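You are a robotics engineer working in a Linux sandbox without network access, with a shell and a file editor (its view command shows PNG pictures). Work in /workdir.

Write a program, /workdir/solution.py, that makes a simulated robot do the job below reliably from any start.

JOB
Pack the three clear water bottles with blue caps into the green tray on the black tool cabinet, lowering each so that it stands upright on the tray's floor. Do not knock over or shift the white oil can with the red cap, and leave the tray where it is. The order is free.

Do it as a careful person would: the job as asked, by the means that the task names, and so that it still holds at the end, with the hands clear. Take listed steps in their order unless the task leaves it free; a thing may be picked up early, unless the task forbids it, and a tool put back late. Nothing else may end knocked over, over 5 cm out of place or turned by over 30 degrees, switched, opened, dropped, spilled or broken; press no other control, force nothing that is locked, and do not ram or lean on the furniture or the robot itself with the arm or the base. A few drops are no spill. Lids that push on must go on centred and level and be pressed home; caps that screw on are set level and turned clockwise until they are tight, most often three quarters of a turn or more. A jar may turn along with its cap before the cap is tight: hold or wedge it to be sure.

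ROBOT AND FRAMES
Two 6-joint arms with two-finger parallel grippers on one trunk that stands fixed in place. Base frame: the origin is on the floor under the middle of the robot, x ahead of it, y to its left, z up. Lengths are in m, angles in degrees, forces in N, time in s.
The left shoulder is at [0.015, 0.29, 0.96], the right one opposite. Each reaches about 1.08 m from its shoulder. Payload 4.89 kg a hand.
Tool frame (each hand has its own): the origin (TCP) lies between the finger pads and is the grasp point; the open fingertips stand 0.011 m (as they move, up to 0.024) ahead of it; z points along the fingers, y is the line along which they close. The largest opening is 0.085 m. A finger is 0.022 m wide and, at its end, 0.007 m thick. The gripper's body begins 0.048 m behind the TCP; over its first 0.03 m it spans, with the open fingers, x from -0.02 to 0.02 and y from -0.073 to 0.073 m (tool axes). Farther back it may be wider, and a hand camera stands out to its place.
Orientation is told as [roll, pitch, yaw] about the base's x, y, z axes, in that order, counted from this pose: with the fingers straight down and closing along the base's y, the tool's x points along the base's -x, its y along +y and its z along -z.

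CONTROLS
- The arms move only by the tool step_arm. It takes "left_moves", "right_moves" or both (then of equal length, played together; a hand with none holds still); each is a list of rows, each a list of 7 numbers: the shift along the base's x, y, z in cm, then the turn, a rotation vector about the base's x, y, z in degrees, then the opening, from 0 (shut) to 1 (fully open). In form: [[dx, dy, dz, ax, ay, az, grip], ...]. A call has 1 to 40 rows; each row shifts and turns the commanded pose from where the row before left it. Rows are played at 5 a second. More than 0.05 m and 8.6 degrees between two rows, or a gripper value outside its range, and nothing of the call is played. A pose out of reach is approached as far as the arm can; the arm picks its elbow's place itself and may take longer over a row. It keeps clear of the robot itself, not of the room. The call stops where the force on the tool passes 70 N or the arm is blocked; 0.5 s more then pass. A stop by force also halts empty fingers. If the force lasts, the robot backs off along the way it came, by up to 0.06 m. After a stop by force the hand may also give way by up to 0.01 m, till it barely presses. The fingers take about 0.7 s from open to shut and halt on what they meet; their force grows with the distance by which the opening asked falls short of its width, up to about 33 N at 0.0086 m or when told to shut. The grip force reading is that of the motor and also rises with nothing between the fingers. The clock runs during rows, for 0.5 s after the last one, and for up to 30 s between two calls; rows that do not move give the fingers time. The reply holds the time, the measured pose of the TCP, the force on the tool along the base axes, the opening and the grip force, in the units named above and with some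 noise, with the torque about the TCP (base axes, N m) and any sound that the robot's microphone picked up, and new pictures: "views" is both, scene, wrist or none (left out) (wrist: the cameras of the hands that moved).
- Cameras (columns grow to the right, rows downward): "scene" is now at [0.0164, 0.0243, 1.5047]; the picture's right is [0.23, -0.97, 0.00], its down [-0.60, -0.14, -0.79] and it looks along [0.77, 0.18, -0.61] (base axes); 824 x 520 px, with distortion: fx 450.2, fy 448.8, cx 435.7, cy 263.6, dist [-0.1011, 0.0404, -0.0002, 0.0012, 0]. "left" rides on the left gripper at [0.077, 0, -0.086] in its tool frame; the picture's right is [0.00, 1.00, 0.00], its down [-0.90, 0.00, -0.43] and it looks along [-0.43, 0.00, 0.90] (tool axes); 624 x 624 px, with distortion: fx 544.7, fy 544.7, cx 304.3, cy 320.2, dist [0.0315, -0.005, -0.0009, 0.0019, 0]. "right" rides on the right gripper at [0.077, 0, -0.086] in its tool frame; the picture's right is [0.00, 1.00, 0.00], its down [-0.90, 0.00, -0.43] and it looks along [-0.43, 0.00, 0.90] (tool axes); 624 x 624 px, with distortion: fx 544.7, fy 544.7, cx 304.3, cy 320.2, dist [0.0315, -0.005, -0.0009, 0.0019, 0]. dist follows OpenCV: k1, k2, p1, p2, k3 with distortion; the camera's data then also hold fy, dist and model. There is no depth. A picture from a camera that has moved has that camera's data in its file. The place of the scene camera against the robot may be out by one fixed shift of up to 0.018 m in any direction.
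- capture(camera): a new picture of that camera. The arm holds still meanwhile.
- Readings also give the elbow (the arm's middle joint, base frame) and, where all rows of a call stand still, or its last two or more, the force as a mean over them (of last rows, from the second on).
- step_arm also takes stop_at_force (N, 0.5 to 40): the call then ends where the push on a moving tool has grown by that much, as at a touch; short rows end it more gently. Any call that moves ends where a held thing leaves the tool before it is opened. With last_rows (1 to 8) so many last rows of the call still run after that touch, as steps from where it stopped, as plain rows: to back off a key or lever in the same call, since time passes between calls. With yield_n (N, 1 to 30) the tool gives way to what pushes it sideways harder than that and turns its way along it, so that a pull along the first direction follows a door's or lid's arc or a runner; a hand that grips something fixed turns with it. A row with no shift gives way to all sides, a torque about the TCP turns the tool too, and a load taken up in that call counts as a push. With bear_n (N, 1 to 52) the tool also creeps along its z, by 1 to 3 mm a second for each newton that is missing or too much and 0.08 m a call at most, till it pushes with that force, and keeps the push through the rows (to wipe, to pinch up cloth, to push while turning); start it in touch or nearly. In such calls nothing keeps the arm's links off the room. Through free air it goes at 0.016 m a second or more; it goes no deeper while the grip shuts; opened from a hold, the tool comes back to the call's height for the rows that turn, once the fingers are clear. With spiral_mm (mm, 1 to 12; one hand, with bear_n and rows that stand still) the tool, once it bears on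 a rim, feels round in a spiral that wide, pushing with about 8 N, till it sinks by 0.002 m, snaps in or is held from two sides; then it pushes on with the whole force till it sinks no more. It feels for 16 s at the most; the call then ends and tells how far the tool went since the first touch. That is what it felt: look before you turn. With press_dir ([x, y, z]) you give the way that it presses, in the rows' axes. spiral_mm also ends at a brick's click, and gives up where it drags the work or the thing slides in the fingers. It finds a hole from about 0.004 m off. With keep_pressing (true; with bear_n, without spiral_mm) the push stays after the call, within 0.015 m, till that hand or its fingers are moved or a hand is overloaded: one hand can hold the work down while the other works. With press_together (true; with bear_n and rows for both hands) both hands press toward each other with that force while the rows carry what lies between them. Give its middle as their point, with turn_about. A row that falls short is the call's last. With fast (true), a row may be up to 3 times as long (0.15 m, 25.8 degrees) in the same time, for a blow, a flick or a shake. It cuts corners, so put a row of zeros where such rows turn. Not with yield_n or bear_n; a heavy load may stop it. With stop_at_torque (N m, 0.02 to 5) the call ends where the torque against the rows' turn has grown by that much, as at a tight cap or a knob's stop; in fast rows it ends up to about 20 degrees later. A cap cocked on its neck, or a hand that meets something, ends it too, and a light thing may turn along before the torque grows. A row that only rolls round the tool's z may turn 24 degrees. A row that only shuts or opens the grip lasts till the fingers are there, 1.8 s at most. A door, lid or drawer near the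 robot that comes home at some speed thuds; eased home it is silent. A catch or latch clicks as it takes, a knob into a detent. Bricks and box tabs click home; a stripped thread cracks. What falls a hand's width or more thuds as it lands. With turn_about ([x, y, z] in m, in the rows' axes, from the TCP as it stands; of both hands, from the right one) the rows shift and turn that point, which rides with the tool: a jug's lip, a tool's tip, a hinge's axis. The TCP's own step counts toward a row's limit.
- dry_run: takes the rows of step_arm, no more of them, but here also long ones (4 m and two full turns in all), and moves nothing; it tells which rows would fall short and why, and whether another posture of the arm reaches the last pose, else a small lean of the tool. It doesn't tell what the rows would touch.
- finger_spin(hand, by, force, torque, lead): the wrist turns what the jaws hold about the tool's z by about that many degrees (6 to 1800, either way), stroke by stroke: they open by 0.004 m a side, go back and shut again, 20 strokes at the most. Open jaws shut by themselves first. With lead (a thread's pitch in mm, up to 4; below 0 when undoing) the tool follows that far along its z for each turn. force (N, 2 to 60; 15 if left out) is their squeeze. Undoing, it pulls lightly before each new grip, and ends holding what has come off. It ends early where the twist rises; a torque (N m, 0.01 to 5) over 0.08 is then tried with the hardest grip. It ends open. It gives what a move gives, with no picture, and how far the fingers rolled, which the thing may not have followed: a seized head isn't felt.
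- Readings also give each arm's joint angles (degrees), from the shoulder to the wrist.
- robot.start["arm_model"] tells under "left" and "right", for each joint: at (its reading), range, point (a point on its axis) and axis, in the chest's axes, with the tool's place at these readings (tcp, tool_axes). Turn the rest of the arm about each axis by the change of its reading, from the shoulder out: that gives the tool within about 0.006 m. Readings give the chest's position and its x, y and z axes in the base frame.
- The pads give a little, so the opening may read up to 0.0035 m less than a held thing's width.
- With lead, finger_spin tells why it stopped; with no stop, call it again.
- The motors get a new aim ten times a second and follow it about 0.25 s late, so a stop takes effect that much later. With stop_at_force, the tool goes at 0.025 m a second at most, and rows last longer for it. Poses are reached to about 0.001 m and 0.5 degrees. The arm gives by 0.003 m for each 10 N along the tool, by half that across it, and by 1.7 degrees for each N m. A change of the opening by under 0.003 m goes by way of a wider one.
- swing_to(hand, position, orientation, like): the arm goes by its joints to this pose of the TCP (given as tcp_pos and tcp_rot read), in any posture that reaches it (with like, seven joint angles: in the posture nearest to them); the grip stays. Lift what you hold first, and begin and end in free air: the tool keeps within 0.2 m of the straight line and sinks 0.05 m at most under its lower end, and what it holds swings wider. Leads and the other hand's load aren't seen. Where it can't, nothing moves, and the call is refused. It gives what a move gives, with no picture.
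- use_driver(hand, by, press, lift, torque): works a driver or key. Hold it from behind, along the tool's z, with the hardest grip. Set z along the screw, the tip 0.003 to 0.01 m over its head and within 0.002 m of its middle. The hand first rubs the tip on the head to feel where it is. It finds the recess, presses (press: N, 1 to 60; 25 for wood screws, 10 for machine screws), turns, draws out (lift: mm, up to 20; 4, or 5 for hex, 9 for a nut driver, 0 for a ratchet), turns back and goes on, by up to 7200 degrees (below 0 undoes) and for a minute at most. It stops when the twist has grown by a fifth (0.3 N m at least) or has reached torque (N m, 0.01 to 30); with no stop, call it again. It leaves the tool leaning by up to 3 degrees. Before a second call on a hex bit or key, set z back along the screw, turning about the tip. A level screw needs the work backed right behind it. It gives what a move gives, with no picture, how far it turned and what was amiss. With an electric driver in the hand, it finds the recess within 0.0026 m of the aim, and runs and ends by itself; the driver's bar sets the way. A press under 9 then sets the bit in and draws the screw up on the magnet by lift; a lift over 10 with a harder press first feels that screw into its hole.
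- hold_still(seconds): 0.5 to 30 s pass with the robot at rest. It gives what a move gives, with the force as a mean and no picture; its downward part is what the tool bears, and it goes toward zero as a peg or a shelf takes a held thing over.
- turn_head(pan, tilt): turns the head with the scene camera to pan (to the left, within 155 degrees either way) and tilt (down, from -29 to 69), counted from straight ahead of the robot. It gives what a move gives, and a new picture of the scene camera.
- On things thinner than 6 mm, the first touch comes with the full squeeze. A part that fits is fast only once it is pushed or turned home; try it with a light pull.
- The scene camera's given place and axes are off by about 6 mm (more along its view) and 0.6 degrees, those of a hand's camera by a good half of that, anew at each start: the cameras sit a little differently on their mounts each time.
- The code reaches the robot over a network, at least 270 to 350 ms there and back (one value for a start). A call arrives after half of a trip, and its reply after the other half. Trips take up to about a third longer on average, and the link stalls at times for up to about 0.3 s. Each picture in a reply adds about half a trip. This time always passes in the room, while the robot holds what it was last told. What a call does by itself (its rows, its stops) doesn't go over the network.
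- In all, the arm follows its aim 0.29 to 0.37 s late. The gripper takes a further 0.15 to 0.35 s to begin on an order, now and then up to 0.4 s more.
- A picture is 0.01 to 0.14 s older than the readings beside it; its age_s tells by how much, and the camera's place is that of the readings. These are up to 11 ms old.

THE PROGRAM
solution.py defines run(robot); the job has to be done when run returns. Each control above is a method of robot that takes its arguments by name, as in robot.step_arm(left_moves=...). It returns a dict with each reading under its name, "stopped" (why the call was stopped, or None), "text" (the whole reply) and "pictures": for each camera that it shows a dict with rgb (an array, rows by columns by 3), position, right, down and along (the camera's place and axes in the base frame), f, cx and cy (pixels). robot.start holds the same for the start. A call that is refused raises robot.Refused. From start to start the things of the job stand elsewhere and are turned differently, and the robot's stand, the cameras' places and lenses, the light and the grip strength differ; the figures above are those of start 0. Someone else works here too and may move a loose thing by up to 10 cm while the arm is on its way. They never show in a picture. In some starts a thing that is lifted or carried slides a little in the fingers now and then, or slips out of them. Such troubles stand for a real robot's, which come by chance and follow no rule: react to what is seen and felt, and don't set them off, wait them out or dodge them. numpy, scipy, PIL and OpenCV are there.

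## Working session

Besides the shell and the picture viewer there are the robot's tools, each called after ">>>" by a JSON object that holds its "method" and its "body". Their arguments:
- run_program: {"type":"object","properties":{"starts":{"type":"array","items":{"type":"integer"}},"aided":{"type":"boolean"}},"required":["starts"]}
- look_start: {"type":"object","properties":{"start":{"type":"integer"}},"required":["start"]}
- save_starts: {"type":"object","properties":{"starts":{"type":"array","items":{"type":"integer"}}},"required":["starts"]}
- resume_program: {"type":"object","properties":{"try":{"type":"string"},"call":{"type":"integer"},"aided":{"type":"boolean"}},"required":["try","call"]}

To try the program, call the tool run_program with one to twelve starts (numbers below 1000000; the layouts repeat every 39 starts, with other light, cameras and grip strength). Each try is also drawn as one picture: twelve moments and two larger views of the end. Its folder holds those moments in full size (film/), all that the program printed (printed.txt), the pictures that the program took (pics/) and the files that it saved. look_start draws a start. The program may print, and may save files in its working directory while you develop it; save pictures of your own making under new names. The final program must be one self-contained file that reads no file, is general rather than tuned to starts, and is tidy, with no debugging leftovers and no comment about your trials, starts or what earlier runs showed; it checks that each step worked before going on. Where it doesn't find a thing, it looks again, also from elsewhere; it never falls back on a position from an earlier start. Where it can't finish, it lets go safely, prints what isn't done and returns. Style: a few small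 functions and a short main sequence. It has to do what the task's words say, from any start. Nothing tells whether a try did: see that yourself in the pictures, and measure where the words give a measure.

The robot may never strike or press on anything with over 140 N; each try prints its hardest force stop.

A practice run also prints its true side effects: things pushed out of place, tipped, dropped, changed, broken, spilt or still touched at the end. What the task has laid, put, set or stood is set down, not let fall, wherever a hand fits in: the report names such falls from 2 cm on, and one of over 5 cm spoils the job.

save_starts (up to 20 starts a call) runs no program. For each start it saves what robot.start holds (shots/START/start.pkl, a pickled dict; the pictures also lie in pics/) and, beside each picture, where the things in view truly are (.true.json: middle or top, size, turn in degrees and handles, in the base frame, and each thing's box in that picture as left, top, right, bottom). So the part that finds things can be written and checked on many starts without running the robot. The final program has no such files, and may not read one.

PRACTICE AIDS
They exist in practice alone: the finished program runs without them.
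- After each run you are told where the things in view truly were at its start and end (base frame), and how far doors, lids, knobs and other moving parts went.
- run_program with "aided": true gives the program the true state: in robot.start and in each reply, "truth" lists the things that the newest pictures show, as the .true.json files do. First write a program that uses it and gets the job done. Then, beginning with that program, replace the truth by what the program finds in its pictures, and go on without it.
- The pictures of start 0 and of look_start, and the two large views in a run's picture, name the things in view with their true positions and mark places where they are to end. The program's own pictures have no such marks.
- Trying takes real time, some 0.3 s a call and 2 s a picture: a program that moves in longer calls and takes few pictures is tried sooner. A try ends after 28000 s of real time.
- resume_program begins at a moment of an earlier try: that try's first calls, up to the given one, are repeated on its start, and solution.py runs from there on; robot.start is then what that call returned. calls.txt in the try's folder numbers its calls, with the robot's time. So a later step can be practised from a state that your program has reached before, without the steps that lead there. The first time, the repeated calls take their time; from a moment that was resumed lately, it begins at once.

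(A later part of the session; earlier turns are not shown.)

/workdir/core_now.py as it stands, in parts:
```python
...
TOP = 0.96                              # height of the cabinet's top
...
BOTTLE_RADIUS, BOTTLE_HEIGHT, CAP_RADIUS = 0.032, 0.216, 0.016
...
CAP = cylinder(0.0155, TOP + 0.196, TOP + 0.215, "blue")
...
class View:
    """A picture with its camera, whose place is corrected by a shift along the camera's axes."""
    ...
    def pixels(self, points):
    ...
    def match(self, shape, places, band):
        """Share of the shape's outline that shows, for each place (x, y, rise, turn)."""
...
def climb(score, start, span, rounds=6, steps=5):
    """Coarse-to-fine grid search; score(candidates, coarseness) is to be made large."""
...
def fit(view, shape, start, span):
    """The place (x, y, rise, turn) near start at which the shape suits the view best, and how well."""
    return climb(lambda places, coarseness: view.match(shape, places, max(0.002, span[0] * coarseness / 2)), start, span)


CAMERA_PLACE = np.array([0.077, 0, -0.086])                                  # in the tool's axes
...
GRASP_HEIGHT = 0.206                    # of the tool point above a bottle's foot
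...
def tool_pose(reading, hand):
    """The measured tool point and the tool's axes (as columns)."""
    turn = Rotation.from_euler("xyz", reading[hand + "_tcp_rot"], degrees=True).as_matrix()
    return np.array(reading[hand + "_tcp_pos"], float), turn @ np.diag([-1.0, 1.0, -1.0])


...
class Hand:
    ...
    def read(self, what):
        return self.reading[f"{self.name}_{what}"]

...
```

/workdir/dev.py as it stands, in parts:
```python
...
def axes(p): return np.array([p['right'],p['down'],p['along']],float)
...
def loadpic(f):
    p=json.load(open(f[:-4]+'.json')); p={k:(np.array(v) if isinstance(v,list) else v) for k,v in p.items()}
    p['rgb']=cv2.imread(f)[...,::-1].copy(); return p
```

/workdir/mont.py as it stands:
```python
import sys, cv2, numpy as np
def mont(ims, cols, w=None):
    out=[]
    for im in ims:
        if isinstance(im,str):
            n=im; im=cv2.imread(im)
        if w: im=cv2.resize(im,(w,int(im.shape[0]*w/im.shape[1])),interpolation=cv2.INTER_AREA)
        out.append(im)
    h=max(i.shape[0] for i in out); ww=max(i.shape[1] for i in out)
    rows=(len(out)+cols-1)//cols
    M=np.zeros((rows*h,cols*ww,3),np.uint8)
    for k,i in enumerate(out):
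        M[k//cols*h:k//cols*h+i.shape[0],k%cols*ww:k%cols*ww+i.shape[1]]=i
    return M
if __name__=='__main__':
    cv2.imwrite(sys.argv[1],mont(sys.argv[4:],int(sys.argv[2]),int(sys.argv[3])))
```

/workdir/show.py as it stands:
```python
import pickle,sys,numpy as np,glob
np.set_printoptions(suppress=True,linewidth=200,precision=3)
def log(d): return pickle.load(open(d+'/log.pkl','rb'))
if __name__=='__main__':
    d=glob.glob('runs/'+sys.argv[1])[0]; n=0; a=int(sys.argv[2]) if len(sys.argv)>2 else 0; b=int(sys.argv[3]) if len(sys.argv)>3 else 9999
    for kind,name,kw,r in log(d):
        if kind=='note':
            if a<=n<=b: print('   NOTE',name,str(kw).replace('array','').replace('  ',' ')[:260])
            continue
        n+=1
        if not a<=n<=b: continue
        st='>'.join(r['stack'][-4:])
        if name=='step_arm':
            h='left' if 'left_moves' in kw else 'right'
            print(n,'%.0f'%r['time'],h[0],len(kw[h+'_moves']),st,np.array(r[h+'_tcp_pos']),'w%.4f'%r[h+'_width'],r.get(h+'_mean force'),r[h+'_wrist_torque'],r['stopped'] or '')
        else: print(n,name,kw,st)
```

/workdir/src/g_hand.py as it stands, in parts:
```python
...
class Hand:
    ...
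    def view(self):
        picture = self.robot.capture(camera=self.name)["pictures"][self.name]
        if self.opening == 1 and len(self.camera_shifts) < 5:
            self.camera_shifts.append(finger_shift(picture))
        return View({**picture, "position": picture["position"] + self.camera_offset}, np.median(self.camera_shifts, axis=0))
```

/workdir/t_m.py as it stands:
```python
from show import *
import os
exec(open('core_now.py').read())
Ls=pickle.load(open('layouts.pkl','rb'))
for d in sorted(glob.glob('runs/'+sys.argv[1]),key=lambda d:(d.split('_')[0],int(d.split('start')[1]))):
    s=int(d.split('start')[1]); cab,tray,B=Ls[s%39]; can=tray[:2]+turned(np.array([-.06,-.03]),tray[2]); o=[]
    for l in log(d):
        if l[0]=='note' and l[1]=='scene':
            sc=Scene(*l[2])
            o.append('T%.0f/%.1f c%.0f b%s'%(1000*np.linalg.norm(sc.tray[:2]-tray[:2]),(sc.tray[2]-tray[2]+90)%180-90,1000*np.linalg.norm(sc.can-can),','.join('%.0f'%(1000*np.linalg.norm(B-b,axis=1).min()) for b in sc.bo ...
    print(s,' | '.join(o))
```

>>> {"method": "run_program", "body": {"starts": [41,47,48,49,51,52,55,58,61,65,72,74]}}

```text
start 41: the program ran to its end; ended at 305 s after 77 calls; force stops 0; side effects: none; picture: runs/009_start41/film.png
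truly, at the start (base frame, m): water bottle middle [0.878, -0.059, 1.066], turned -20.0 degrees; water bottle middle [0.766, 0.145, 1.066], turned -29.0 degrees; water bottle middle [0.77, 0.296, 1.066], turned -58.0 degrees; penetrating oil can middle [0.641, 0.027, 1.045], turned -45.0 degrees; lid middle [0.641, 0.027, 1.117], turned -45.0 degrees; lid middle [0.766, 0.145, 1.17], turned -29.0 degrees; lid middle [0.77, 0.296, 1.17], turned -58.0 degrees
truly, at the end (base frame, m): water bottle middle [0.771, -0.018, 1.07], turned -24.0 degrees; water bottle middle [0.696, -0.035, 1.07], turned -44.0 degrees; water bottle middle [0.714, 0.038, 1.07], turned -93.0 degrees; penetrating oil can middle [0.641, 0.027, 1.045], turned -45.0 degrees
truly, parts that move: top tool cabinet drawer slides from 0 (shut) to 375 (open) mm: 0 at the start, 0 to 0 on the way, 0 at the end; second tool cabinet drawer slides from 0 (shut) to 375 (open) mm: 0 at the start, 0 to 0 on the way, 0 at the end

start 47: the program ran to its end; ended at 316 s after 81 calls; force stops 0; side effects: none; picture: runs/009_start47/film.png
truly, at the start (base frame, m): water bottle middle [0.907, -0.089, 1.066], turned 115.0 degrees; pass tray top [0.728, 0.004, 0.964], turned -101.0 degrees; water bottle middle [0.458, 0.131, 1.066], turned -132.0 degrees; water bottle middle [0.749, 0.264, 1.066], turned 98.0 degrees; penetrating oil can middle [0.709, 0.068, 1.045], turned -101.0 degrees; lid middle [0.458, 0.131, 1.17], turned -132.0 degrees; lid middle [0.749, 0.264, 1.17], turned 98.0 degrees; lid middle [0.709, 0.068, 1.117], turned -101.0 degrees
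truly, at the end (base frame, m): water bottle middle [0.75, -0.064, 1.07], turned -180.0 degrees; pass tray top [0.728, 0.004, 0.964], turned -101.0 degrees; water bottle middle [0.695, -0.011, 1.07], turned -153.0 degrees; water bottle middle [0.763, 0.014, 1.07], turned 84.0 degrees; penetrating oil can middle [0.71, 0.068, 1.045], turned -101.0 degrees
truly, parts that move: top tool cabinet drawer slides from 0 (shut) to 375 (open) mm: 0 at the start, 0 to 0 on the way, 0 at the end; second tool cabinet drawer slides from 0 (shut) to 375 (open) mm: 0 at the start, 0 to 0 on the way, 0 at the end

start 48: the program ran to its end; ended at 305 s after 75 calls; force stops 0; side effects: none; picture: runs/009_start48/film.png
truly, at the start (base frame, m): water bottle middle [0.894, -0.235, 1.066], turned -81.0 degrees; pass tray top [0.772, 0.069, 0.964], turned 167.0 degrees; water bottle middle [0.648, 0.236, 1.066], turned 120.0 degrees; water bottle middle [0.778, 0.342, 1.066], turned -55.0 degrees; penetrating oil can middle [0.837, 0.085, 1.045], turned 167.0 degrees; lid middle [0.648, 0.236, 1.17], turned 120.0 degrees; lid middle [0.778, 0.342, 1.17], turned -55.0 degrees; lid middle [0.837, 0.085, 1.117], turned 167.0 degrees
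truly, at the end (base frame, m): water bottle middle [0.783, 0.031, 1.07], turned -66.0 degrees; water bottle middle [0.706, 0.052, 1.07], turned 90.0 degrees; water bottle middle [0.761, 0.103, 1.07], turned -75.0 degrees; penetrating oil can middle [0.837, 0.085, 1.045], turned 167.0 degrees
truly, parts that move: top tool cabinet drawer slides from 0 (shut) to 375 (open) mm: 0 at the start, 0 to 0 on the way, 0 at the end; second tool cabinet drawer slides from 0 (shut) to 375 (open) mm: 0 at the start, 0 to 0 on the way, 0 at the end

start 49: the program ran to its end; ended at 297 s after 80 calls; force stops 0; side effects: none; picture: runs/009_start49/film.png
truly, at the start (base frame, m): water bottle middle [0.87, -0.195, 1.066], turned 11.0 degrees; pass tray top [0.87, 0.156, 0.964], turned 132.0 degrees; water bottle middle [0.605, 0.096, 1.066], turned -130.0 degrees; water bottle middle [0.758, 0.339, 1.066], turned 76.0 degrees; penetrating oil can middle [0.933, 0.131, 1.045], turned 132.0 degrees; lid middle [0.605, 0.096, 1.17], turned -130.0 degrees; lid middle [0.758, 0.339, 1.17], turned 76.0 degrees
truly, at the end (base frame, m): water bottle middle [0.859, 0.12, 1.07], turned 21.0 degrees; pass tray top [0.87, 0.156, 0.964], turned 132.0 degrees; water bottle middle [0.808, 0.181, 1.07], turned -110.0 degrees; water bottle middle [0.884, 0.194, 1.07], turned 57.0 degrees; penetrating oil can middle [0.933, 0.131, 1.045], turned 132.0 degrees
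truly, parts that move: top tool cabinet drawer slides from 0 (shut) to 375 (open) mm: 0 at the start, 0 to 0 on the way, 0 at the end; second tool cabinet drawer slides from 0 (shut) to 375 (open) mm: 0 at the start, 0 to 0 on the way, 0 at the end

start 51: the program ran to its end; ended at 302 s after 76 calls; force stops 0; side effects: none; picture: runs/009_start51/film.png
truly, at the start (base frame, m): water bottle middle [1.018, -0.094, 1.066], turned 125.0 degrees; pass tray top [0.787, 0.227, 0.964], turned 51.0 degrees; water bottle middle [0.622, 0.105, 1.066], turned -152.0 degrees; water bottle middle [0.525, 0.221, 1.066], turned -141.0 degrees; penetrating oil can middle [0.772, 0.162, 1.045], turned 51.0 degrees; lid middle [0.525, 0.221, 1.17], turned -141.0 degrees; lid middle [0.622, 0.105, 1.17], turned -152.0 degrees; lid middle [0.772, 0.162, 1.117], turned 51.0 degrees; parts tray middle [0.787, 0.227, 0.982], turned 51.0 degrees
truly, at the end (base frame, m): water bottle middle [0.825, 0.225, 1.07], turned 156.0 degrees; water bottle middle [0.749, 0.232, 1.07], turned -130.0 degrees; water bottle middle [0.802, 0.296, 1.07], turned -137.0 degrees; penetrating oil can middle [0.772, 0.162, 1.045], turned 51.0 degrees
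truly, parts that move: top tool cabinet drawer slides from 0 (shut) to 375 (open) mm: 0 at the start, 0 to 0 on the way, 0 at the end; scan spray bottle trigger turns from 0 (shut) to 20 (open) degrees: -0 at the start, -0 to -0 on the way, -0 at the end; second tool cabinet drawer slides from 0 (shut) to 375 (open) mm: 0 at the start, 0 to 0 on the way, 0 at the end

start 52: the program ran to its end; ended at 299 s after 75 calls; force stops 0; side effects: none; picture: runs/009_start52/film.png
truly, at the start (base frame, m): water bottle middle [0.907, -0.252, 1.066], turned 47.0 degrees; pass tray top [0.893, -0.008, 0.964], turned -138.0 degrees; water bottle middle [0.679, 0.082, 1.066], turned 127.0 degrees; water bottle middle [0.824, 0.143, 1.066], turned -26.0 degrees; penetrating oil can middle [0.918, 0.055, 1.045], turned -138.0 degrees; lid middle [0.679, 0.082, 1.17], turned 127.0 degrees; lid middle [0.824, 0.143, 1.17], turned -26.0 degrees
truly, at the end (base frame, m): water bottle middle [0.865, -0.071, 1.07], turned 58.0 degrees; water bottle middle [0.927, -0.019, 1.07], turned 117.0 degrees; water bottle middle [0.854, 0.005, 1.07], turned -56.0 degrees; penetrating oil can middle [0.918, 0.055, 1.045], turned -138.0 degrees
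truly, parts that move: top tool cabinet drawer slides from 0 (shut) to 375 (open) mm: 0 at the start, 0 to 0 on the way, 0 at the end; second tool cabinet drawer slides from 0 (shut) to 375 (open) mm: 0 at the start, 0 to 0 on the way, 0 at the end

start 55: the program ran to its end; ended at 308 s after 81 calls; force stops 0; side effects: none; picture: runs/009_start55/film.png
truly, at the start (base frame, m): water bottle middle [0.878, -0.174, 1.066], turned -74.0 degrees; water bottle middle [0.698, 0.054, 1.066], turned -154.0 degrees; water bottle middle [0.617, 0.303, 1.066], turned -49.0 degrees; penetrating oil can middle [1.015, 0.118, 1.045], turned 167.0 degrees; lid middle [0.617, 0.303, 1.17], turned -49.0 degrees; lid middle [0.698, 0.054, 1.17], turned -154.0 degrees
truly, at the end (base frame, m): water bottle middle [0.959, 0.067, 1.07], turned -74.0 degrees; pass tray top [0.95, 0.103, 0.964], turned 167.0 degrees; water bottle middle [0.886, 0.087, 1.07], turned -164.0 degrees; water bottle middle [0.937, 0.142, 1.07], turned -67.0 degrees; penetrating oil can middle [1.015, 0.118, 1.045], turned 167.0 degrees
truly, parts that move: top tool cabinet drawer slides from 0 (shut) to 375 (open) mm: 0 at the start, 0 to 0 on the way, 0 at the end; second tool cabinet drawer slides from 0 (shut) to 375 (open) mm: 0 at the start, 0 to 0 on the way, 0 at the end

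start 58: the program ran to its end; ended at 304 s after 80 calls; force stops 0; side effects: none; picture: runs/009_start58/film.png
truly, at the start (base frame, m): water bottle middle [0.839, -0.189, 1.066], turned -160.0 degrees; pass tray top [0.777, 0.004, 0.964], turned 16.0 degrees; water bottle middle [0.492, 0.127, 1.066], turned -133.0 degrees; water bottle middle [0.705, 0.231, 1.066], turned -92.0 degrees; penetrating oil can middle [0.728, -0.042, 1.045], turned 16.0 degrees; lid middle [0.492, 0.127, 1.17], turned -133.0 degrees
truly, at the end (base frame, m): water bottle middle [0.81, -0.026, 1.07], turned -105.0 degrees; water bottle middle [0.752, 0.029, 1.07], turned -147.0 degrees; water bottle middle [0.826, 0.052, 1.07], turned -106.0 degrees; penetrating oil can middle [0.728, -0.042, 1.045], turned 16.0 degrees
truly, parts that move: top tool cabinet drawer slides from 0 (shut) to 375 (open) mm: 0 at the start, 0 to 0 on the way, 0 at the end; second tool cabinet drawer slides from 0 (shut) to 375 (open) mm: 0 at the start, 0 to 0 on the way, 0 at the end

start 61: the program ran to its end; ended at 314 s after 80 calls; force stops 0; side effects: none; picture: runs/009_start61/film.png
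truly, at the start (base frame, m): water bottle middle [1.04, -0.087, 1.066], turned -148.0 degrees; pass tray top [0.844, 0.207, 0.964], turned 56.0 degrees; water bottle middle [0.632, 0.264, 1.066], turned -126.0 degrees; water bottle middle [0.729, 0.398, 1.066], turned -93.0 degrees; penetrating oil can middle [0.835, 0.141, 1.045], turned 56.0 degrees; lid middle [0.632, 0.264, 1.17], turned -126.0 degrees; lid middle [0.835, 0.141, 1.117], turned 56.0 degrees
truly, at the end (base frame, m): water bottle middle [0.809, 0.214, 1.07], turned -124.0 degrees; water bottle middle [0.882, 0.208, 1.07], turned -121.0 degrees; water bottle middle [0.852, 0.277, 1.07], turned -123.0 degrees; penetrating oil can middle [0.835, 0.141, 1.045], turned 56.0 degrees
truly, parts that move: scan spray bottle trigger turns from 0 (shut) to 20 (open) degrees: -0 at the start, -0 to -0 on the way, -0 at the end; top tool cabinet drawer slides from 0 (shut) to 375 (open) mm: 0 at the start, 0 to 0 on the way, 0 at the end; second tool cabinet drawer slides from 0 (shut) to 375 (open) mm: 0 at the start, 0 to 0 on the way, 0 at the end

start 65: the program ran to its end; ended at 263 s after 71 calls; force stops 0; side effects: none; picture: runs/009_start65/film.png
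truly, at the start (base frame, m): water bottle middle [1.014, 0.059, 1.066], turned -174.0 degrees; pass tray top [0.768, 0.031, 0.964], turned -137.0 degrees; water bottle middle [0.683, 0.144, 1.066], turned 160.0 degrees; water bottle middle [0.842, 0.271, 1.066], turned 98.0 degrees; penetrating oil can middle [0.791, 0.094, 1.045], turned -137.0 degrees; lid middle [0.683, 0.144, 1.17], turned 160.0 degrees; lid middle [0.791, 0.094, 1.117], turned -137.0 degrees; lid middle [0.842, 0.271, 1.17], turned 98.0 degrees; parts tray middle [0.768, 0.031, 0.982], turned -137.0 degrees
truly, at the end (base frame, m): water bottle middle [0.728, 0.035, 1.07], turned 161.0 degrees; water bottle middle [0.741, -0.037, 1.07], turned 150.0 degrees; water bottle middle [0.802, 0.015, 1.07], turned 28.0 degrees; penetrating oil can middle [0.791, 0.094, 1.045], turned -137.0 degrees
truly, parts that move: top tool cabinet drawer slides from 0 (shut) to 375 (open) mm: 0 at the start, 0 to 0 on the way, 0 at the end; second tool cabinet drawer slides from 0 (shut) to 375 (open) mm: 0 at the start, 0 to 0 on the way, 0 at the end; scan spray bottle trigger turns from 0 (shut) to 20 (open) degrees: -0 at the start, -0 to -0 on the way, -0 at the end

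start 72: the program ran to its end; ended at 327 s after 79 calls; force stops 0; side effects: none; picture: runs/009_start72/film.png
truly, at the start (base frame, m): water bottle middle [1.023, 0.047, 1.066], turned -55.0 degrees; pass tray top [0.74, 0.021, 0.964], turned 129.0 degrees; water bottle middle [0.641, 0.266, 1.066], turned -169.0 degrees; water bottle middle [0.733, 0.313, 1.066], turned -64.0 degrees; penetrating oil can middle [0.801, -0.006, 1.045], turned 129.0 degrees; lid middle [0.641, 0.266, 1.17], turned -169.0 degrees
truly, at the end (base frame, m): water bottle middle [0.679, 0.048, 1.07], turned -60.0 degrees; water bottle middle [0.727, -0.011, 1.07], turned 162.0 degrees; water bottle middle [0.753, 0.059, 1.07], turned -119.0 degrees; penetrating oil can middle [0.801, -0.006, 1.045], turned 129.0 degrees
truly, parts that move: top tool cabinet drawer slides from 0 (shut) to 375 (open) mm: 0 at the start, 0 to 0 on the way, 0 at the end; second tool cabinet drawer slides from 0 (shut) to 375 (open) mm: 0 at the start, 0 to 0 on the way, 0 at the end; scan spray bottle trigger turns from 0 (shut) to 20 (open) degrees: -0 at the start, -0 to -0 on the way, -0 at the end

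start 74: the program ran to its end; ended at 309 s after 79 calls; force stops 0; side effects: none; picture: runs/009_start74/film.png
truly, at the start (base frame, m): water bottle middle [0.991, 0.005, 1.066], turned 117.0 degrees; pass tray top [0.812, 0.053, 0.964], turned -125.0 degrees; water bottle middle [0.606, 0.199, 1.066], turned 134.0 degrees; water bottle middle [0.772, 0.32, 1.066], turned 148.0 degrees; penetrating oil can middle [0.823, 0.119, 1.045], turned -125.0 degrees; lid middle [0.606, 0.199, 1.17], turned 134.0 degrees; lid middle [0.772, 0.32, 1.17], turned 148.0 degrees; lid middle [0.823, 0.119, 1.117], turned -125.0 degrees
truly, at the end (base frame, m): water bottle middle [0.803, -0.016, 1.07], turned 132.0 degrees; pass tray top [0.812, 0.053, 0.964], turned -125.0 degrees; water bottle middle [0.771, 0.053, 1.07], turned 114.0 degrees; water bottle middle [0.847, 0.047, 1.07], turned 90.0 degrees; penetrating oil can middle [0.823, 0.119, 1.045], turned -125.0 degrees
truly, parts that move: top tool cabinet drawer slides from 0 (shut) to 375 (open) mm: 0 at the start, 0 to 0 on the way, 0 at the end; second tool cabinet drawer slides from 0 (shut) to 375 (open) mm: 0 at the start, 0 to 0 on the way, 0 at the end; scan spray bottle trigger turns from 0 (shut) to 20 (open) degrees: -0 at the start, -0 to -0 on the way, -0 at the end
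```

```bash
cd /workdir; cat > ana2.py <<'E'
from show import *
from dev import loadpic
import os
exec(open('core_now.py').read())
def pics(d):
    return [f for f in sorted(glob.glob(d+'/pics/*.png')) if not os.path.basename(f).startswith('000')]
if __name__=='__main__':
  for d in sorted(glob.glob('runs/'+sys.argv[1]),key=lambda d:(d.split('_')[0],int(d.split('start')[1]))):
    P=iter(pics(d)); out=[]; n=0; last={}
    for kind,name,kw,r in log(d):
        if kind=='note': continue
        n+=1
        f=[next(P) for _ in r['pictures']]
        if name=='step_arm':
            h='left' if 'left_moves' in kw else 'right'; last=r
            if r['stopped'] and 'set_down' not in r['stack']: out.append('STOP%d:%s'%(n,r['stopped'][:60]))
            if 'set_down' in r['stack'] and r['stopped']: out.append('z%.3f |'%r[h+'_tcp_pos'][2])
        elif name=='capture' and last and last[h+'_width']<.04 and kw['camera']==h:
            v=View(loadpic(f[0])); p,ax=tool_pose(last,h); tcp=v.position-ax@CAMERA_PLACE
            pl,sh=fit(v,CAP,np.r_[tcp[:2],tcp[2]-1.166,0],(.008,.008,.012,0)); dd=(pl[:3]+(0,0,1.166)-tcp)*1000
            y=ax[:,1]; fw=np.cross((0,0,1),y); tq=np.array(last[h+'_wrist_torque'])
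            out.append('(%.0f,%.0f,%.0f %.0f t%.0f)'%(dd@fw,dd@y,dd[2],sh*10,tq@y*100))
    print(os.path.basename(d)[9:],' '.join(out))
E
python3 ana2.py '009_*'; python3 t_m.py '009_*'
```

```text
41 (0,-2,-4 9 t2) (-1,-2,-2 9 t-1) z1.170 | (-1,-2,-1 9 t4) (-2,1,3 10 t0) (-2,0,1 10 t-2) z1.170 | (-4,1,-3 10 t2) (-0,0,2 10 t-0) (-0,0,4 10 t-6) z1.170 | (1,-2,-4 9 t-4)
47 (3,2,-5 9 t-2) (3,2,-5 10 t-1) z1.172 | (2,4,-0 10 t-1) (5,-1,-7 10 t1) (6,-1,-8 10 t-1) z1.171 | (5,-1,-7 10 t-1) (5,-2,-0 10 t2) (6,-2,-4 10 t-5) z1.170 | (5,-1,-0 10 t1)
48 (-2,-3,-4 10 t1) (-2,-4,-4 10 t-4) z1.169 | (-2,-3,-7 10 t4) (0,3,3 10 t-3) (1,3,2 10 t4) z1.171 | (0,3,3 10 t1) (-2,-4,-4 10 t3) (-2,-3,-4 10 t-1) z1.171 | (-2,-3,-4 10 t1)
49 (2,1,2 10 t3) (2,-1,-1 10 t1) z1.170 | (2,-1,-0 10 t-2) (3,2,2 10 t-2) (3,2,-3 10 t-1) z1.171 | (3,2,-3 10 t5) (2,1,3 10 t1) (2,1,2 10 t1) z1.170 | (2,1,2 10 t-0)
51 (-4,-2,2 10 t0) (-5,-2,-1 10 t1) z1.171 | (-5,-2,-1 10 t-3) (-2,-3,2 9 t1) (-1,-1,2 10 t2) z1.171 | (-1,-3,2 10 t-2) (-3,-3,-0 10 t-1) (-3,-2,0 10 t1) z1.173 | (-3,-3,1 10 t1)
52 (2,-1,3 10 t-4) (2,-1,3 10 t2) z1.171 | (2,-1,3 10 t-1) (2,6,2 10 t-2) (2,7,3 10 t-5) z1.169 | (2,7,3 10 t1) (2,-1,0 9 t1) (2,-1,-0 9 t2) z1.171 | (2,-1,0 9 t5)
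55 (3,4,-4 10 t-3) (4,4,-2 10 t2) z1.170 | (4,4,-1 10 t-0) (0,4,7 10 t-1) (-0,5,4 10 t-1) z1.168 | (-0,5,4 10 t3) (2,4,2 10 t2) (2,4,1 10 t0) z1.170 | (3,5,-3 10 t1)
58 (-4,1,10 10 t2) (-3,-1,4 9 t1) z1.170 | (-4,1,9 10 t1) (2,-1,7 10 t0) (2,-1,4 10 t-1) z1.169 | (2,-1,4 10 t9) (0,-1,-1 10 t-3) (-0,-1,4 10 t-0) z1.170 | (0,-2,-0 10 t7)
61 (-0,-2,-0 10 t0) (0,0,-1 10 t-1) z1.169 | (-0,0,-1 10 t4) (-3,-0,4 10 t-1) (-3,-0,1 10 t-1) z1.170 | (-3,-0,1 10 t-2) (3,-0,-2 10 t-3) (7,0,-11 8 t2) z1.170 | (7,-0,-11 9 t2)
65 (5,-0,-2 9 t2) (6,0,-2 10 t1) z1.170 | (6,-0,-2 10 t6) (2,-0,6 10 t2) (3,-1,4 10 t0) z1.169 | (3,-1,3 10 t-4) (10,-1,-9 9 t4) (5,0,0 8 t5) z1.170 | (5,-0,1 8 t-3)
72 (-2,1,6 10 t0) (-2,1,3 10 t0) z1.170 | (-2,1,3 10 t-1) (3,-3,-5 10 t1) (3,-3,-3 10 t1) z1.170 | (3,-3,-3 10 t-2) (1,-3,-1 9 t3) (4,-4,-8 7 t2) z1.171 | (2,-3,-3 8 t3)
74 (-2,1,6 10 t-4) (-1,-1,-3 10 t-3) z1.170 | (-1,-1,-3 10 t1) (-1,-5,-2 9 t3) (0,-4,-4 8 t-2) z1.171 | (1,-4,-6 9 t1) (-4,0,8 10 t-0) (-3,1,5 10 t2) z1.171 | (-3,1,5 10 t2)
41 T3/-0.8 c3 b4,6,0 | T4/-0.5 c3 b5,1 | T4/-0.8 c3 b1 | T4/-0.6 c3 b
47 T0/0.5 c0 b0,1,1 | T0/0.5 c0 b1,1 | T1/0.5 c0 b1 | T1/0.4 c0 b
48 T1/0.2 c1 b1,2,1 | T1/-0.0 c1 b2,2 | T1/-0.0 c1 b2 | T1/-0.0 c1 b
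49 T2/-0.4 c2 b2,3,3 | T2/-0.7 c3 b2,4 | T1/-0.7 c3 b2 | T2/-0.6 c3 b
51 T1/-0.6 c0 b2,0,1 | T1/-0.4 c1 b2,1 | T0/-0.2 c1 b2 | T1/-1.1 c1 b
52 T2/-0.6 c2 b2,2,1 | T2/-0.5 c1 b2,1 | T2/-0.6 c2 b2 | T3/-0.6 c1 b
55 T2/-0.1 c1 b2,2,2 | T3/-0.1 c1 b1,2 | T3/-0.0 c2 b1 | T2/-0.1 c1 b
58 T1/0.5 c1 b1,1,0 | T3/0.3 c3 b1,0 | T3/0.2 c3 b1 | T3/0.5 c3 b
61 T3/0.2 c2 b1,1,1 | T3/0.2 c1 b1,1 | T3/0.3 c2 b1 | T3/0.4 c1 b
65 T5/0.4 c3 b1,5,4 | T5/0.2 c3 b4,4 | T5/0.4 c3 b4 | T5/0.4 c4 b
72 T1/0.2 c0 b2,1,2 | T1/0.4 c1 b1,1 | T1/0.3 c1 b1 | T1/0.3 c1 b
74 T1/-0.2 c1 b1,1,2 | T1/-0.2 c1 b2,2 | T1/0.0 c1 b1 | T1/-0.2 c1 b
```

```bash
cd /workdir && python3 - <<'E'
from ana2 import *
from mont import mont
ims=[]
for d in sorted(glob.glob('runs/009_*'))+sorted(glob.glob('runs/007_*')):
    S=sorted(glob.glob(d+'/pics/*scene.png'))
    a,b=[cv2.GaussianBlur(cv2.imread(f).astype(np.float32),(0,0),1.5) for f in (S[0],S[-1])]
    b*=np.median(a/(b+1))
    m=np.abs(a-b).max(2)>28
    im=(b*.7).clip(0,255).astype(np.uint8); im[m]=(0,255,255); ims.append(im[:380,200:])
cv2.imwrite('v/a.png',mont(ims,6,320))
E
```

```text
(no output)
```

View /workdir/v/a.png

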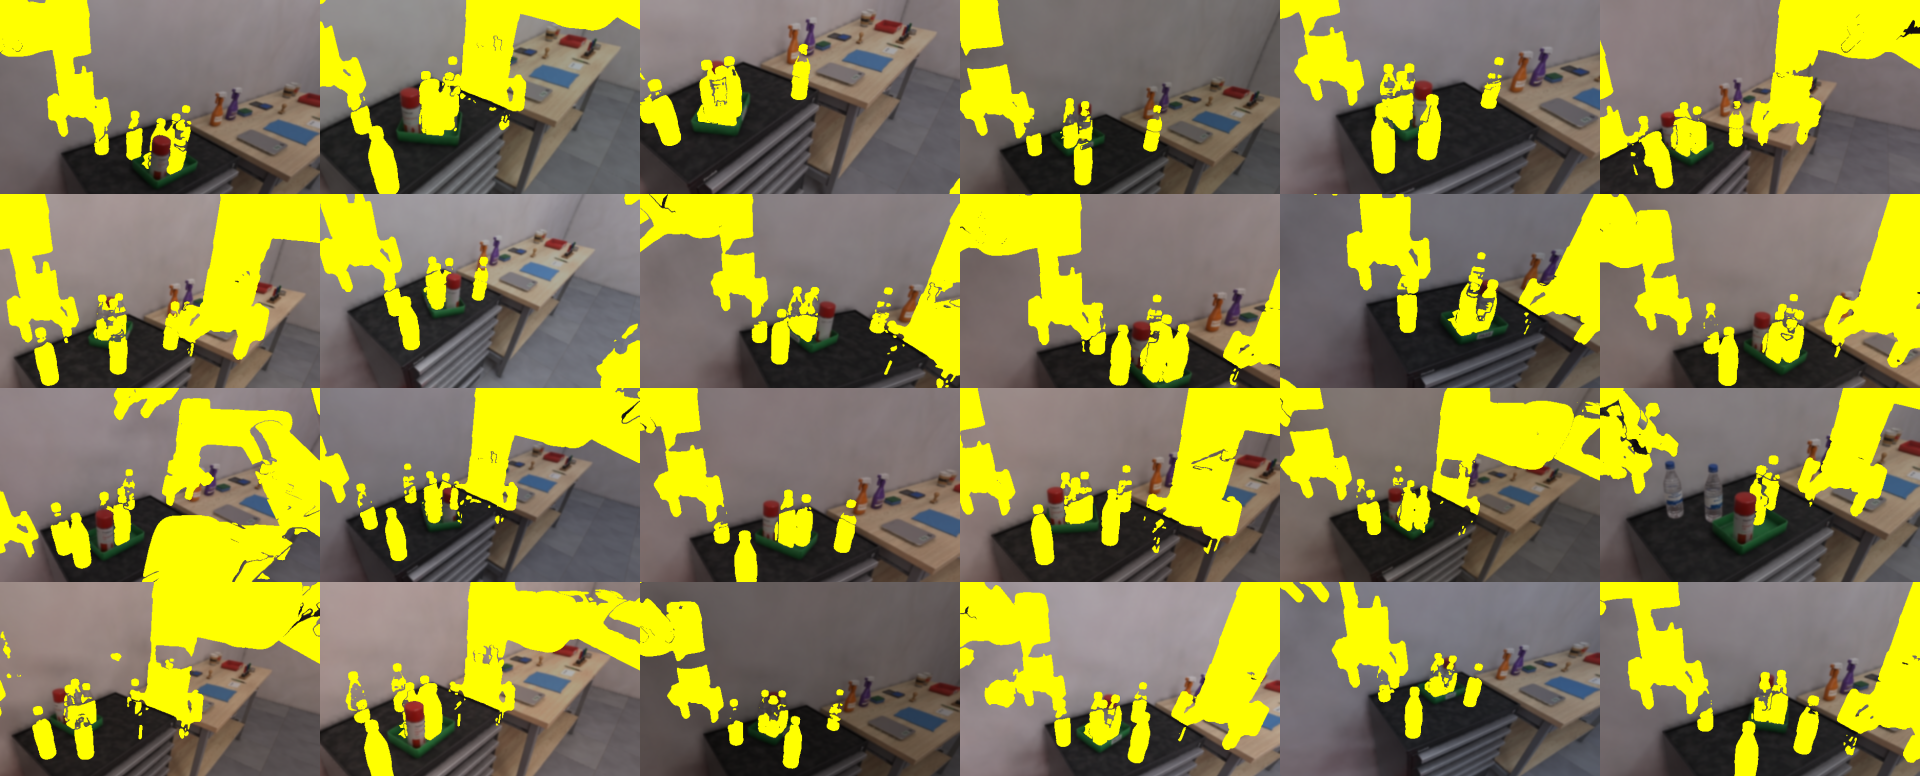

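```bash
cd /workdir && cat > t_k.py <<'E'
from ana2 import *
import time
def cap_in_fingers(view, tcp):
    sight = tcp - view.position
    basis = np.vstack([view.axes[:2], sight / np.linalg.norm(sight)])
    def score(shifts, coarseness):
        places = np.c_[tcp + shifts @ basis - (0, 0, TOP + GRASP_HEIGHT), np.zeros(len(shifts))]
        return view.match(CAP, places, max(0.0004, 0.003 * coarseness))
    shift, share = climb(score, np.zeros(3), (0.012, 0.012, 0.024), rounds=6, steps=9)
    return shift @ basis, share
t0=time.time();k=0
for d in sorted(glob.glob('runs/009_*')):
    P=iter(pics(d)); out=[]; last={}; ref=None
    for kind,name,kw,r in log(d):
        if kind=='note': continue
        f=[next(P) for _ in r['pictures']]
        if name=='step_arm':
            h='left' if 'left_moves' in kw else 'right'; last=r
            if last[h+'_width']>.04: ref=None
        elif name=='capture' and last and last[h+'_width']<.04 and kw['camera']==h:
            v=View(loadpic(f[0])); p,ax=tool_pose(last,h); tcp=v.position-ax@CAMERA_PLACE
            dd,sh=cap_in_fingers(v,tcp); y=ax[:,1]; fw=np.cross((0,0,1),y); q=np.array([dd@fw,dd@y,dd[2]])*1000; k+=1
            if ref is None: ref=q; out.append('| %.2f'%sh)
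            else: out.append('(%.1f,%.1f,%.1f)'%tuple(q-ref))
    print(os.path.basename(d)[9:],' '.join(out))
print((time.time()-t0)/k)
E
python3 t_k.py
```

```text
41 | 0.76 (0.1,0.1,0.2) (0.1,0.1,0.2) | 0.71 (0.0,-0.3,-0.5) (-0.1,-0.2,-0.6) | 0.76 (0.1,-0.1,-0.4) (0.1,-0.2,-0.6)
47 | 0.81 (0.0,-0.2,-0.5) (0.0,-0.2,-0.5) | 0.49 (-0.1,0.5,0.1) (-3.2,-0.0,7.3) | 0.70 (0.1,-0.1,-0.5) (0.1,-0.2,-0.4)
48 | 0.62 (-0.1,-0.1,0.1) (-0.1,-0.1,-0.0) | 0.77 (-0.1,-0.0,0.4) (-0.3,0.1,0.5) | 0.76 (0.1,0.1,-0.5) (0.0,-0.1,-0.4)
49 | 0.65 (2.8,0.6,-7.1) (2.9,0.2,-7.1) | 0.63 (-0.4,-0.1,0.6) (-0.5,-0.1,0.8) | 0.49 (-2.7,-0.3,5.9) (-2.9,-0.4,6.0)
51 | 0.60 (0.2,-0.2,-0.9) (0.2,-0.3,-0.9) | 0.78 (0.3,0.1,-0.5) (0.3,0.0,-0.4) | 0.64 (0.1,-0.1,-0.9) (0.1,-0.1,-0.9)
52 | 0.62 (0.1,0.1,-0.1) (0.0,0.1,0.0) | 0.61 (0.4,-0.0,-0.6) (0.3,-0.0,-0.9) | 0.65 (-0.1,-0.0,0.4) (-1.2,0.1,2.2)
55 | 0.78 (0.6,-0.0,-0.9) (0.6,0.1,-0.9) | 0.73 (0.0,0.2,-0.8) (-0.0,0.1,-0.4) | 0.59 (-0.0,0.2,-0.6) (-0.1,0.1,-0.4)
58 | 0.61 (0.2,-0.1,-0.7) (0.2,-0.1,-1.1) | 0.70 (0.6,-0.0,-1.7) (0.9,-0.1,-2.2) | 0.64 (0.2,-0.0,-0.5) (-0.0,-0.0,-0.4)
61 | 0.65 (-0.0,-0.2,0.2) (-0.1,-0.3,0.1) | 0.81 (0.1,0.1,-0.2) (0.0,0.2,-0.2) | 0.80 (0.3,0.1,-0.4) (0.5,0.1,-0.5)
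65 | 0.64 (-0.4,-0.2,1.0) (3.5,-0.2,-6.9) | 0.75 (0.3,-0.3,-0.2) (0.3,-0.4,-0.5) | 0.79 (0.5,0.0,-0.5) (0.7,-0.1,-0.8)
72 | 0.75 (0.2,0.1,-0.5) (0.1,0.1,-0.3) | 0.69 (2.9,0.2,-7.1) (-0.6,-0.0,1.3) | 0.77 (1.0,0.0,-1.0) (1.1,-0.1,-1.2)
74 | 0.78 (-0.1,0.0,0.2) (-0.2,0.0,0.3) | 0.72 (0.3,-0.1,0.0) (0.5,0.1,-0.3) | 0.79 (-0.0,0.1,-0.4) (-0.1,0.2,-0.2)
0.2167851240546615
```

```bash
cd /workdir && python3 - <<'E'
s=open('t_k.py').read()
i=s.index('def cap_in'); j=s.index('t0=time')
s=s[:i]+'''from scipy.ndimage import binary_fill_holes, distance_transform_edt
def cap_in_fingers(view, tcp):
    depth = distance_transform_edt(binary_fill_holes(view.maps["blue"] > 0.5))
    u, v = view.pixels(tcp)
    rows, columns = np.indices(depth.shape)
    depth *= np.hypot(columns - u, rows - v) < 120
    core = depth > depth.max() - 3
    return CAP_RADIUS / depth.max() * np.array([columns[core].mean() - view.lens["cx"], rows[core].mean() - view.lens["cy"], view.lens["f"]]) @ view.axes, depth.max()
'''+s[j:]
open('t_k.py','w').write(s)
E
python3 t_k.py
```

```text
41 | 81.84 (-0.1,0.0,-0.0) (-0.0,0.1,-0.5) | 78.82 (-0.1,-0.1,-0.8) (-0.0,-0.0,-1.3) | 81.84 (0.1,-0.1,-1.0) (0.1,-0.2,-0.7)
47 | 79.00 (-0.2,-0.2,-1.0) (-0.2,-0.2,-0.7) | 77.08 (0.2,-0.0,-0.9) (0.1,-0.1,-0.2) | 78.09 (0.3,-0.1,-0.6) (0.1,-0.1,-0.1)
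48 | 77.16 (-0.3,-0.0,-0.1) (-0.3,0.1,-0.1) | 79.91 (-0.8,-0.0,-0.1) (-0.9,0.1,-0.1) | 75.43 (-0.3,0.0,-0.5) (-0.3,-0.1,-0.6)
49 | 80.41 (0.5,-0.1,-1.2) (0.5,-0.1,-1.3) | 77.39 (-0.1,-0.1,-0.4) (-0.1,-0.1,-0.4) | 79.62 (-0.1,0.1,-0.6) (-0.0,-0.0,-0.6)
51 | 82.22 (0.4,-0.2,-1.7) (0.3,-0.3,-1.7) | 83.82 (0.3,0.5,-0.1) (0.4,0.4,-1.0) | 80.45 (0.0,-0.1,-1.7) (-0.1,-0.0,-1.6)
52 | 80.95 (0.3,0.1,-0.5) (0.4,0.0,-0.6) | 80.99 (-0.7,-0.1,-0.0) (-0.5,-0.0,-0.2) | 80.40 (0.1,-0.0,-0.3) (0.0,0.0,-0.1)
55 | 79.23 (0.5,0.1,-0.8) (0.5,0.3,-1.0) | 81.57 (0.0,0.1,-0.5) (0.0,0.1,-0.4) | 76.84 (-0.3,0.0,0.4) (-0.3,0.0,0.2)
58 | 88.28 (0.0,-0.2,-0.1) (0.2,-0.1,-0.7) | 80.53 (-0.2,-0.1,-0.9) (0.2,-0.1,-0.8) | 80.81 (-0.2,-0.2,-1.3) (-0.4,-0.1,-0.6)
61 | 80.60 (-0.2,-0.1,-0.8) (-0.1,-0.1,-0.8) | 81.39 (0.3,0.1,-0.1) (0.3,0.1,0.2) | 74.55 (-0.3,0.2,-0.3) (4.2,-0.4,-4.7)
65 | 76.69 (0.0,-0.0,1.1) (0.4,0.0,0.8) | 78.89 (0.7,-0.3,-0.2) (0.6,-0.3,-0.1) | 73.76 (1.5,-0.2,-1.4) (1.7,-0.5,-2.0)
72 | 81.30 (-0.1,0.1,-0.0) (-0.1,0.0,-0.0) | 77.08 (0.6,0.1,-0.8) (0.6,-0.2,-0.8) | 72.17 (2.7,-0.5,-3.0) (1.3,-0.0,-1.2)
74 | 83.19 (0.3,0.1,0.6) (0.3,0.1,0.5) | 77.16 (2.4,0.3,-2.1) (3.1,0.5,-3.0) | 84.15 (0.1,0.0,-1.0) (0.2,0.1,-0.9)
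0.17444826055456092
```

```bash
cd /workdir && python3 - <<'E'
from ana2 import *
from mont import mont
ims=[]
for s,which in ((61,2),(72,2),(74,1)):
    d=f'runs/009_start{s}'; P=iter(pics(d)); last={}; F=[]
    for kind,name,kw,r in log(d):
        if kind=='note': continue
        f=[next(P) for _ in r['pictures']]
        if name=='step_arm': h='left' if 'left_moves' in kw else 'right'; last=r
        elif name=='capture' and last and last[h+'_width']<.04 and kw['camera']==h: F.append(f[0])
    for f in F[3*which:3*which+3:2]:
        p=loadpic(f); v=View(p); ims+= [p['rgb'][324:,160:460,::-1], np.dstack([(v.maps['blue'][324:,160:460]*255).astype(np.uint8)]*3)]
cv2.imwrite('v/a.png',mont(ims,4))
E
```

```text
(no output)
```

View /workdir/v/a.png

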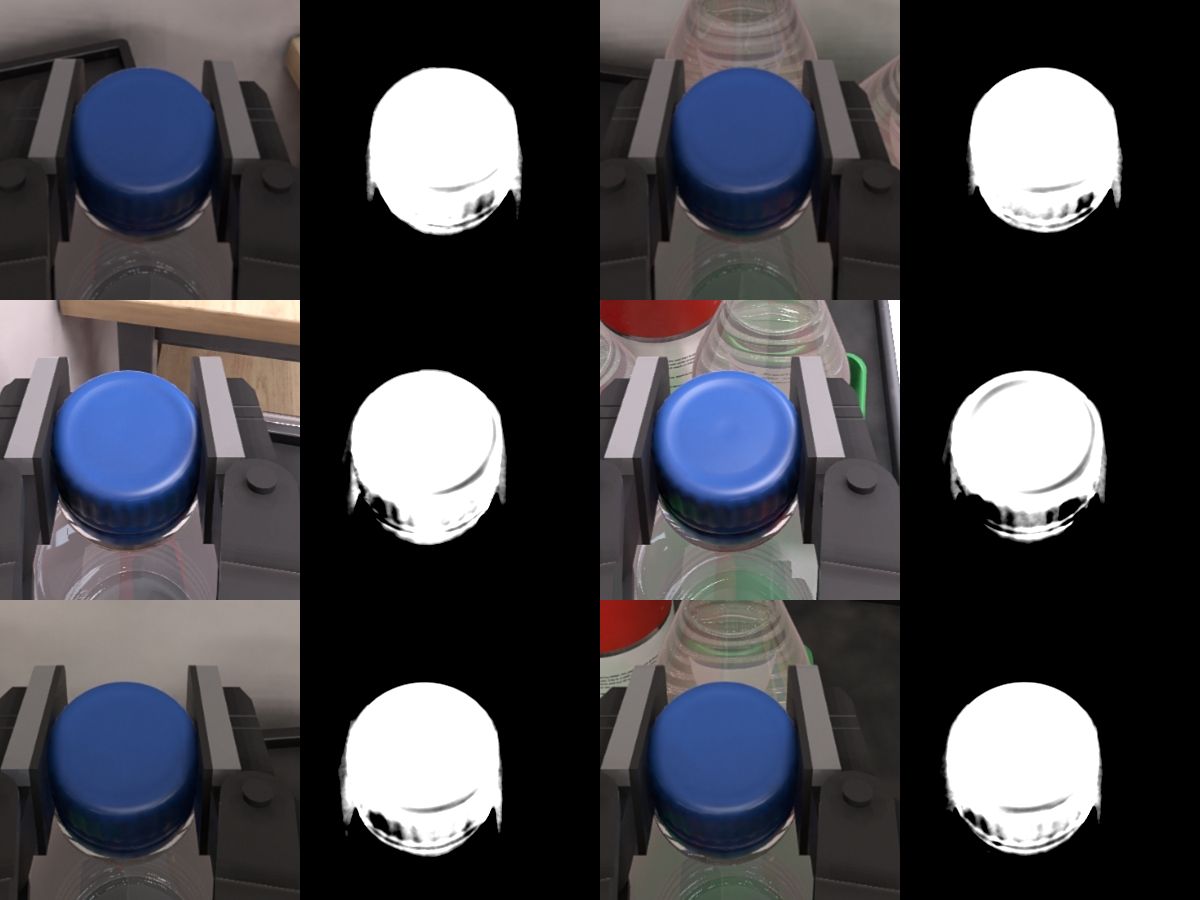

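```bash
cd /workdir && python3 - <<'E'
s=open('t_k.py').read()
i=s.index('from scipy.nd'); j=s.index('t0=time')
s=s[:i]+'''far=CAP.normals[:,0]>0.1
ARC=CAP._replace(points=CAP.points[far],normals=CAP.normals[far],low=CAP.high)
def cap_in_fingers(view, tcp):
    sight = tcp - view.position; heading=np.degrees(np.arctan2(-view.axes[0,0],view.axes[0,1]))+180
    basis = np.vstack([view.axes[:2], sight / np.linalg.norm(sight)])
    def score(shifts, coarseness):
        places = np.c_[tcp + shifts @ basis - (0, 0, TOP + GRASP_HEIGHT), np.full(len(shifts),heading)]
        return view.match(ARC, places, max(0.0003, 0.003 * coarseness))
    shift, share = climb(score, np.zeros(3), (0.012, 0.012, 0.03), rounds=6, steps=11)
    return shift @ basis, share
'''+s[j:]
open('t_k.py','w').write(s)
E
python3 t_k.py
```

```text
41 | 0.82 (0.2,-0.0,0.0) (0.2,0.1,0.0) | 0.63 (-0.1,0.3,-4.0) (-0.2,0.2,-2.0) | 0.85 (-0.2,-0.0,0.1) (-0.6,0.1,1.3)
47 | 0.79 (0.7,-0.2,-3.0) (-0.2,-0.2,0.2) | 0.83 (0.1,0.0,-0.3) (0.1,-0.1,-0.1) | 0.86 (-0.7,-0.2,1.2) (-0.5,-0.3,1.0)
48 | 0.84 (-0.4,-0.0,0.2) (-0.3,0.1,0.1) | 0.88 (-0.2,-0.0,0.5) (-0.4,0.1,0.8) | 0.86 (0.3,0.1,-1.2) (0.3,-0.1,-1.1)
49 | 0.88 (-0.2,-0.1,-0.1) (-0.0,0.0,-0.6) | 0.87 (0.1,-0.1,-0.7) (0.4,-0.2,-1.4) | 0.84 (-0.0,0.1,-0.2) (-0.3,-0.0,0.0)
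51 | 0.78 (-0.0,-0.1,-0.8) (-0.3,-0.1,-0.4) | 0.69 (-0.1,0.1,0.2) (-0.5,0.2,1.4) | 0.82 (1.3,0.1,-3.8) (0.9,-0.0,-3.0)
52 | 0.87 (-0.2,0.1,0.3) (0.0,0.0,0.0) | 0.89 (-0.0,-0.2,-0.0) (-0.1,-0.1,-0.2) | 0.89 (-0.2,0.0,0.5) (0.1,0.0,0.0)
55 | 0.93 (-0.5,-0.1,0.3) (-0.5,0.1,0.3) | 0.83 (-0.1,0.2,-0.4) (-0.1,0.2,-0.4) | 0.80 (-0.2,0.1,-0.1) (-0.1,0.1,-0.6)
58 | 0.85 (-0.1,-0.1,-0.1) (-0.3,0.0,0.1) | 0.92 (0.2,-0.1,-0.7) (0.1,-0.1,-0.3) | 0.87 (-0.0,-0.2,0.0) (0.4,-0.2,-1.2)
61 | 0.91 (0.1,-0.1,0.0) (-0.1,-0.1,0.1) | 0.84 (0.2,0.0,-0.3) (0.1,0.1,0.0) | 0.90 (-0.3,0.1,0.2) (-0.4,0.1,0.4)
65 | 0.86 (0.2,-0.0,-0.1) (0.5,0.1,-0.1) | 0.85 (-0.1,-0.1,1.0) (-0.5,-0.2,1.7) | 0.88 (-0.9,0.0,1.2) (-1.4,-0.2,1.9)
72 | 0.86 (-0.3,0.1,1.1) (-0.3,0.0,0.9) | 0.92 (-0.8,0.1,2.0) (-0.9,-0.0,2.2) | 0.93 (-0.7,0.0,1.1) (-0.6,0.0,0.9)
74 | 0.80 (-0.3,-0.1,0.7) (-0.3,-0.1,0.8) | 0.95 (-0.2,0.0,0.5) (0.2,0.1,0.1) | 0.79 (-0.6,0.1,1.3) (-0.3,0.1,0.3)
0.202543834845225
```

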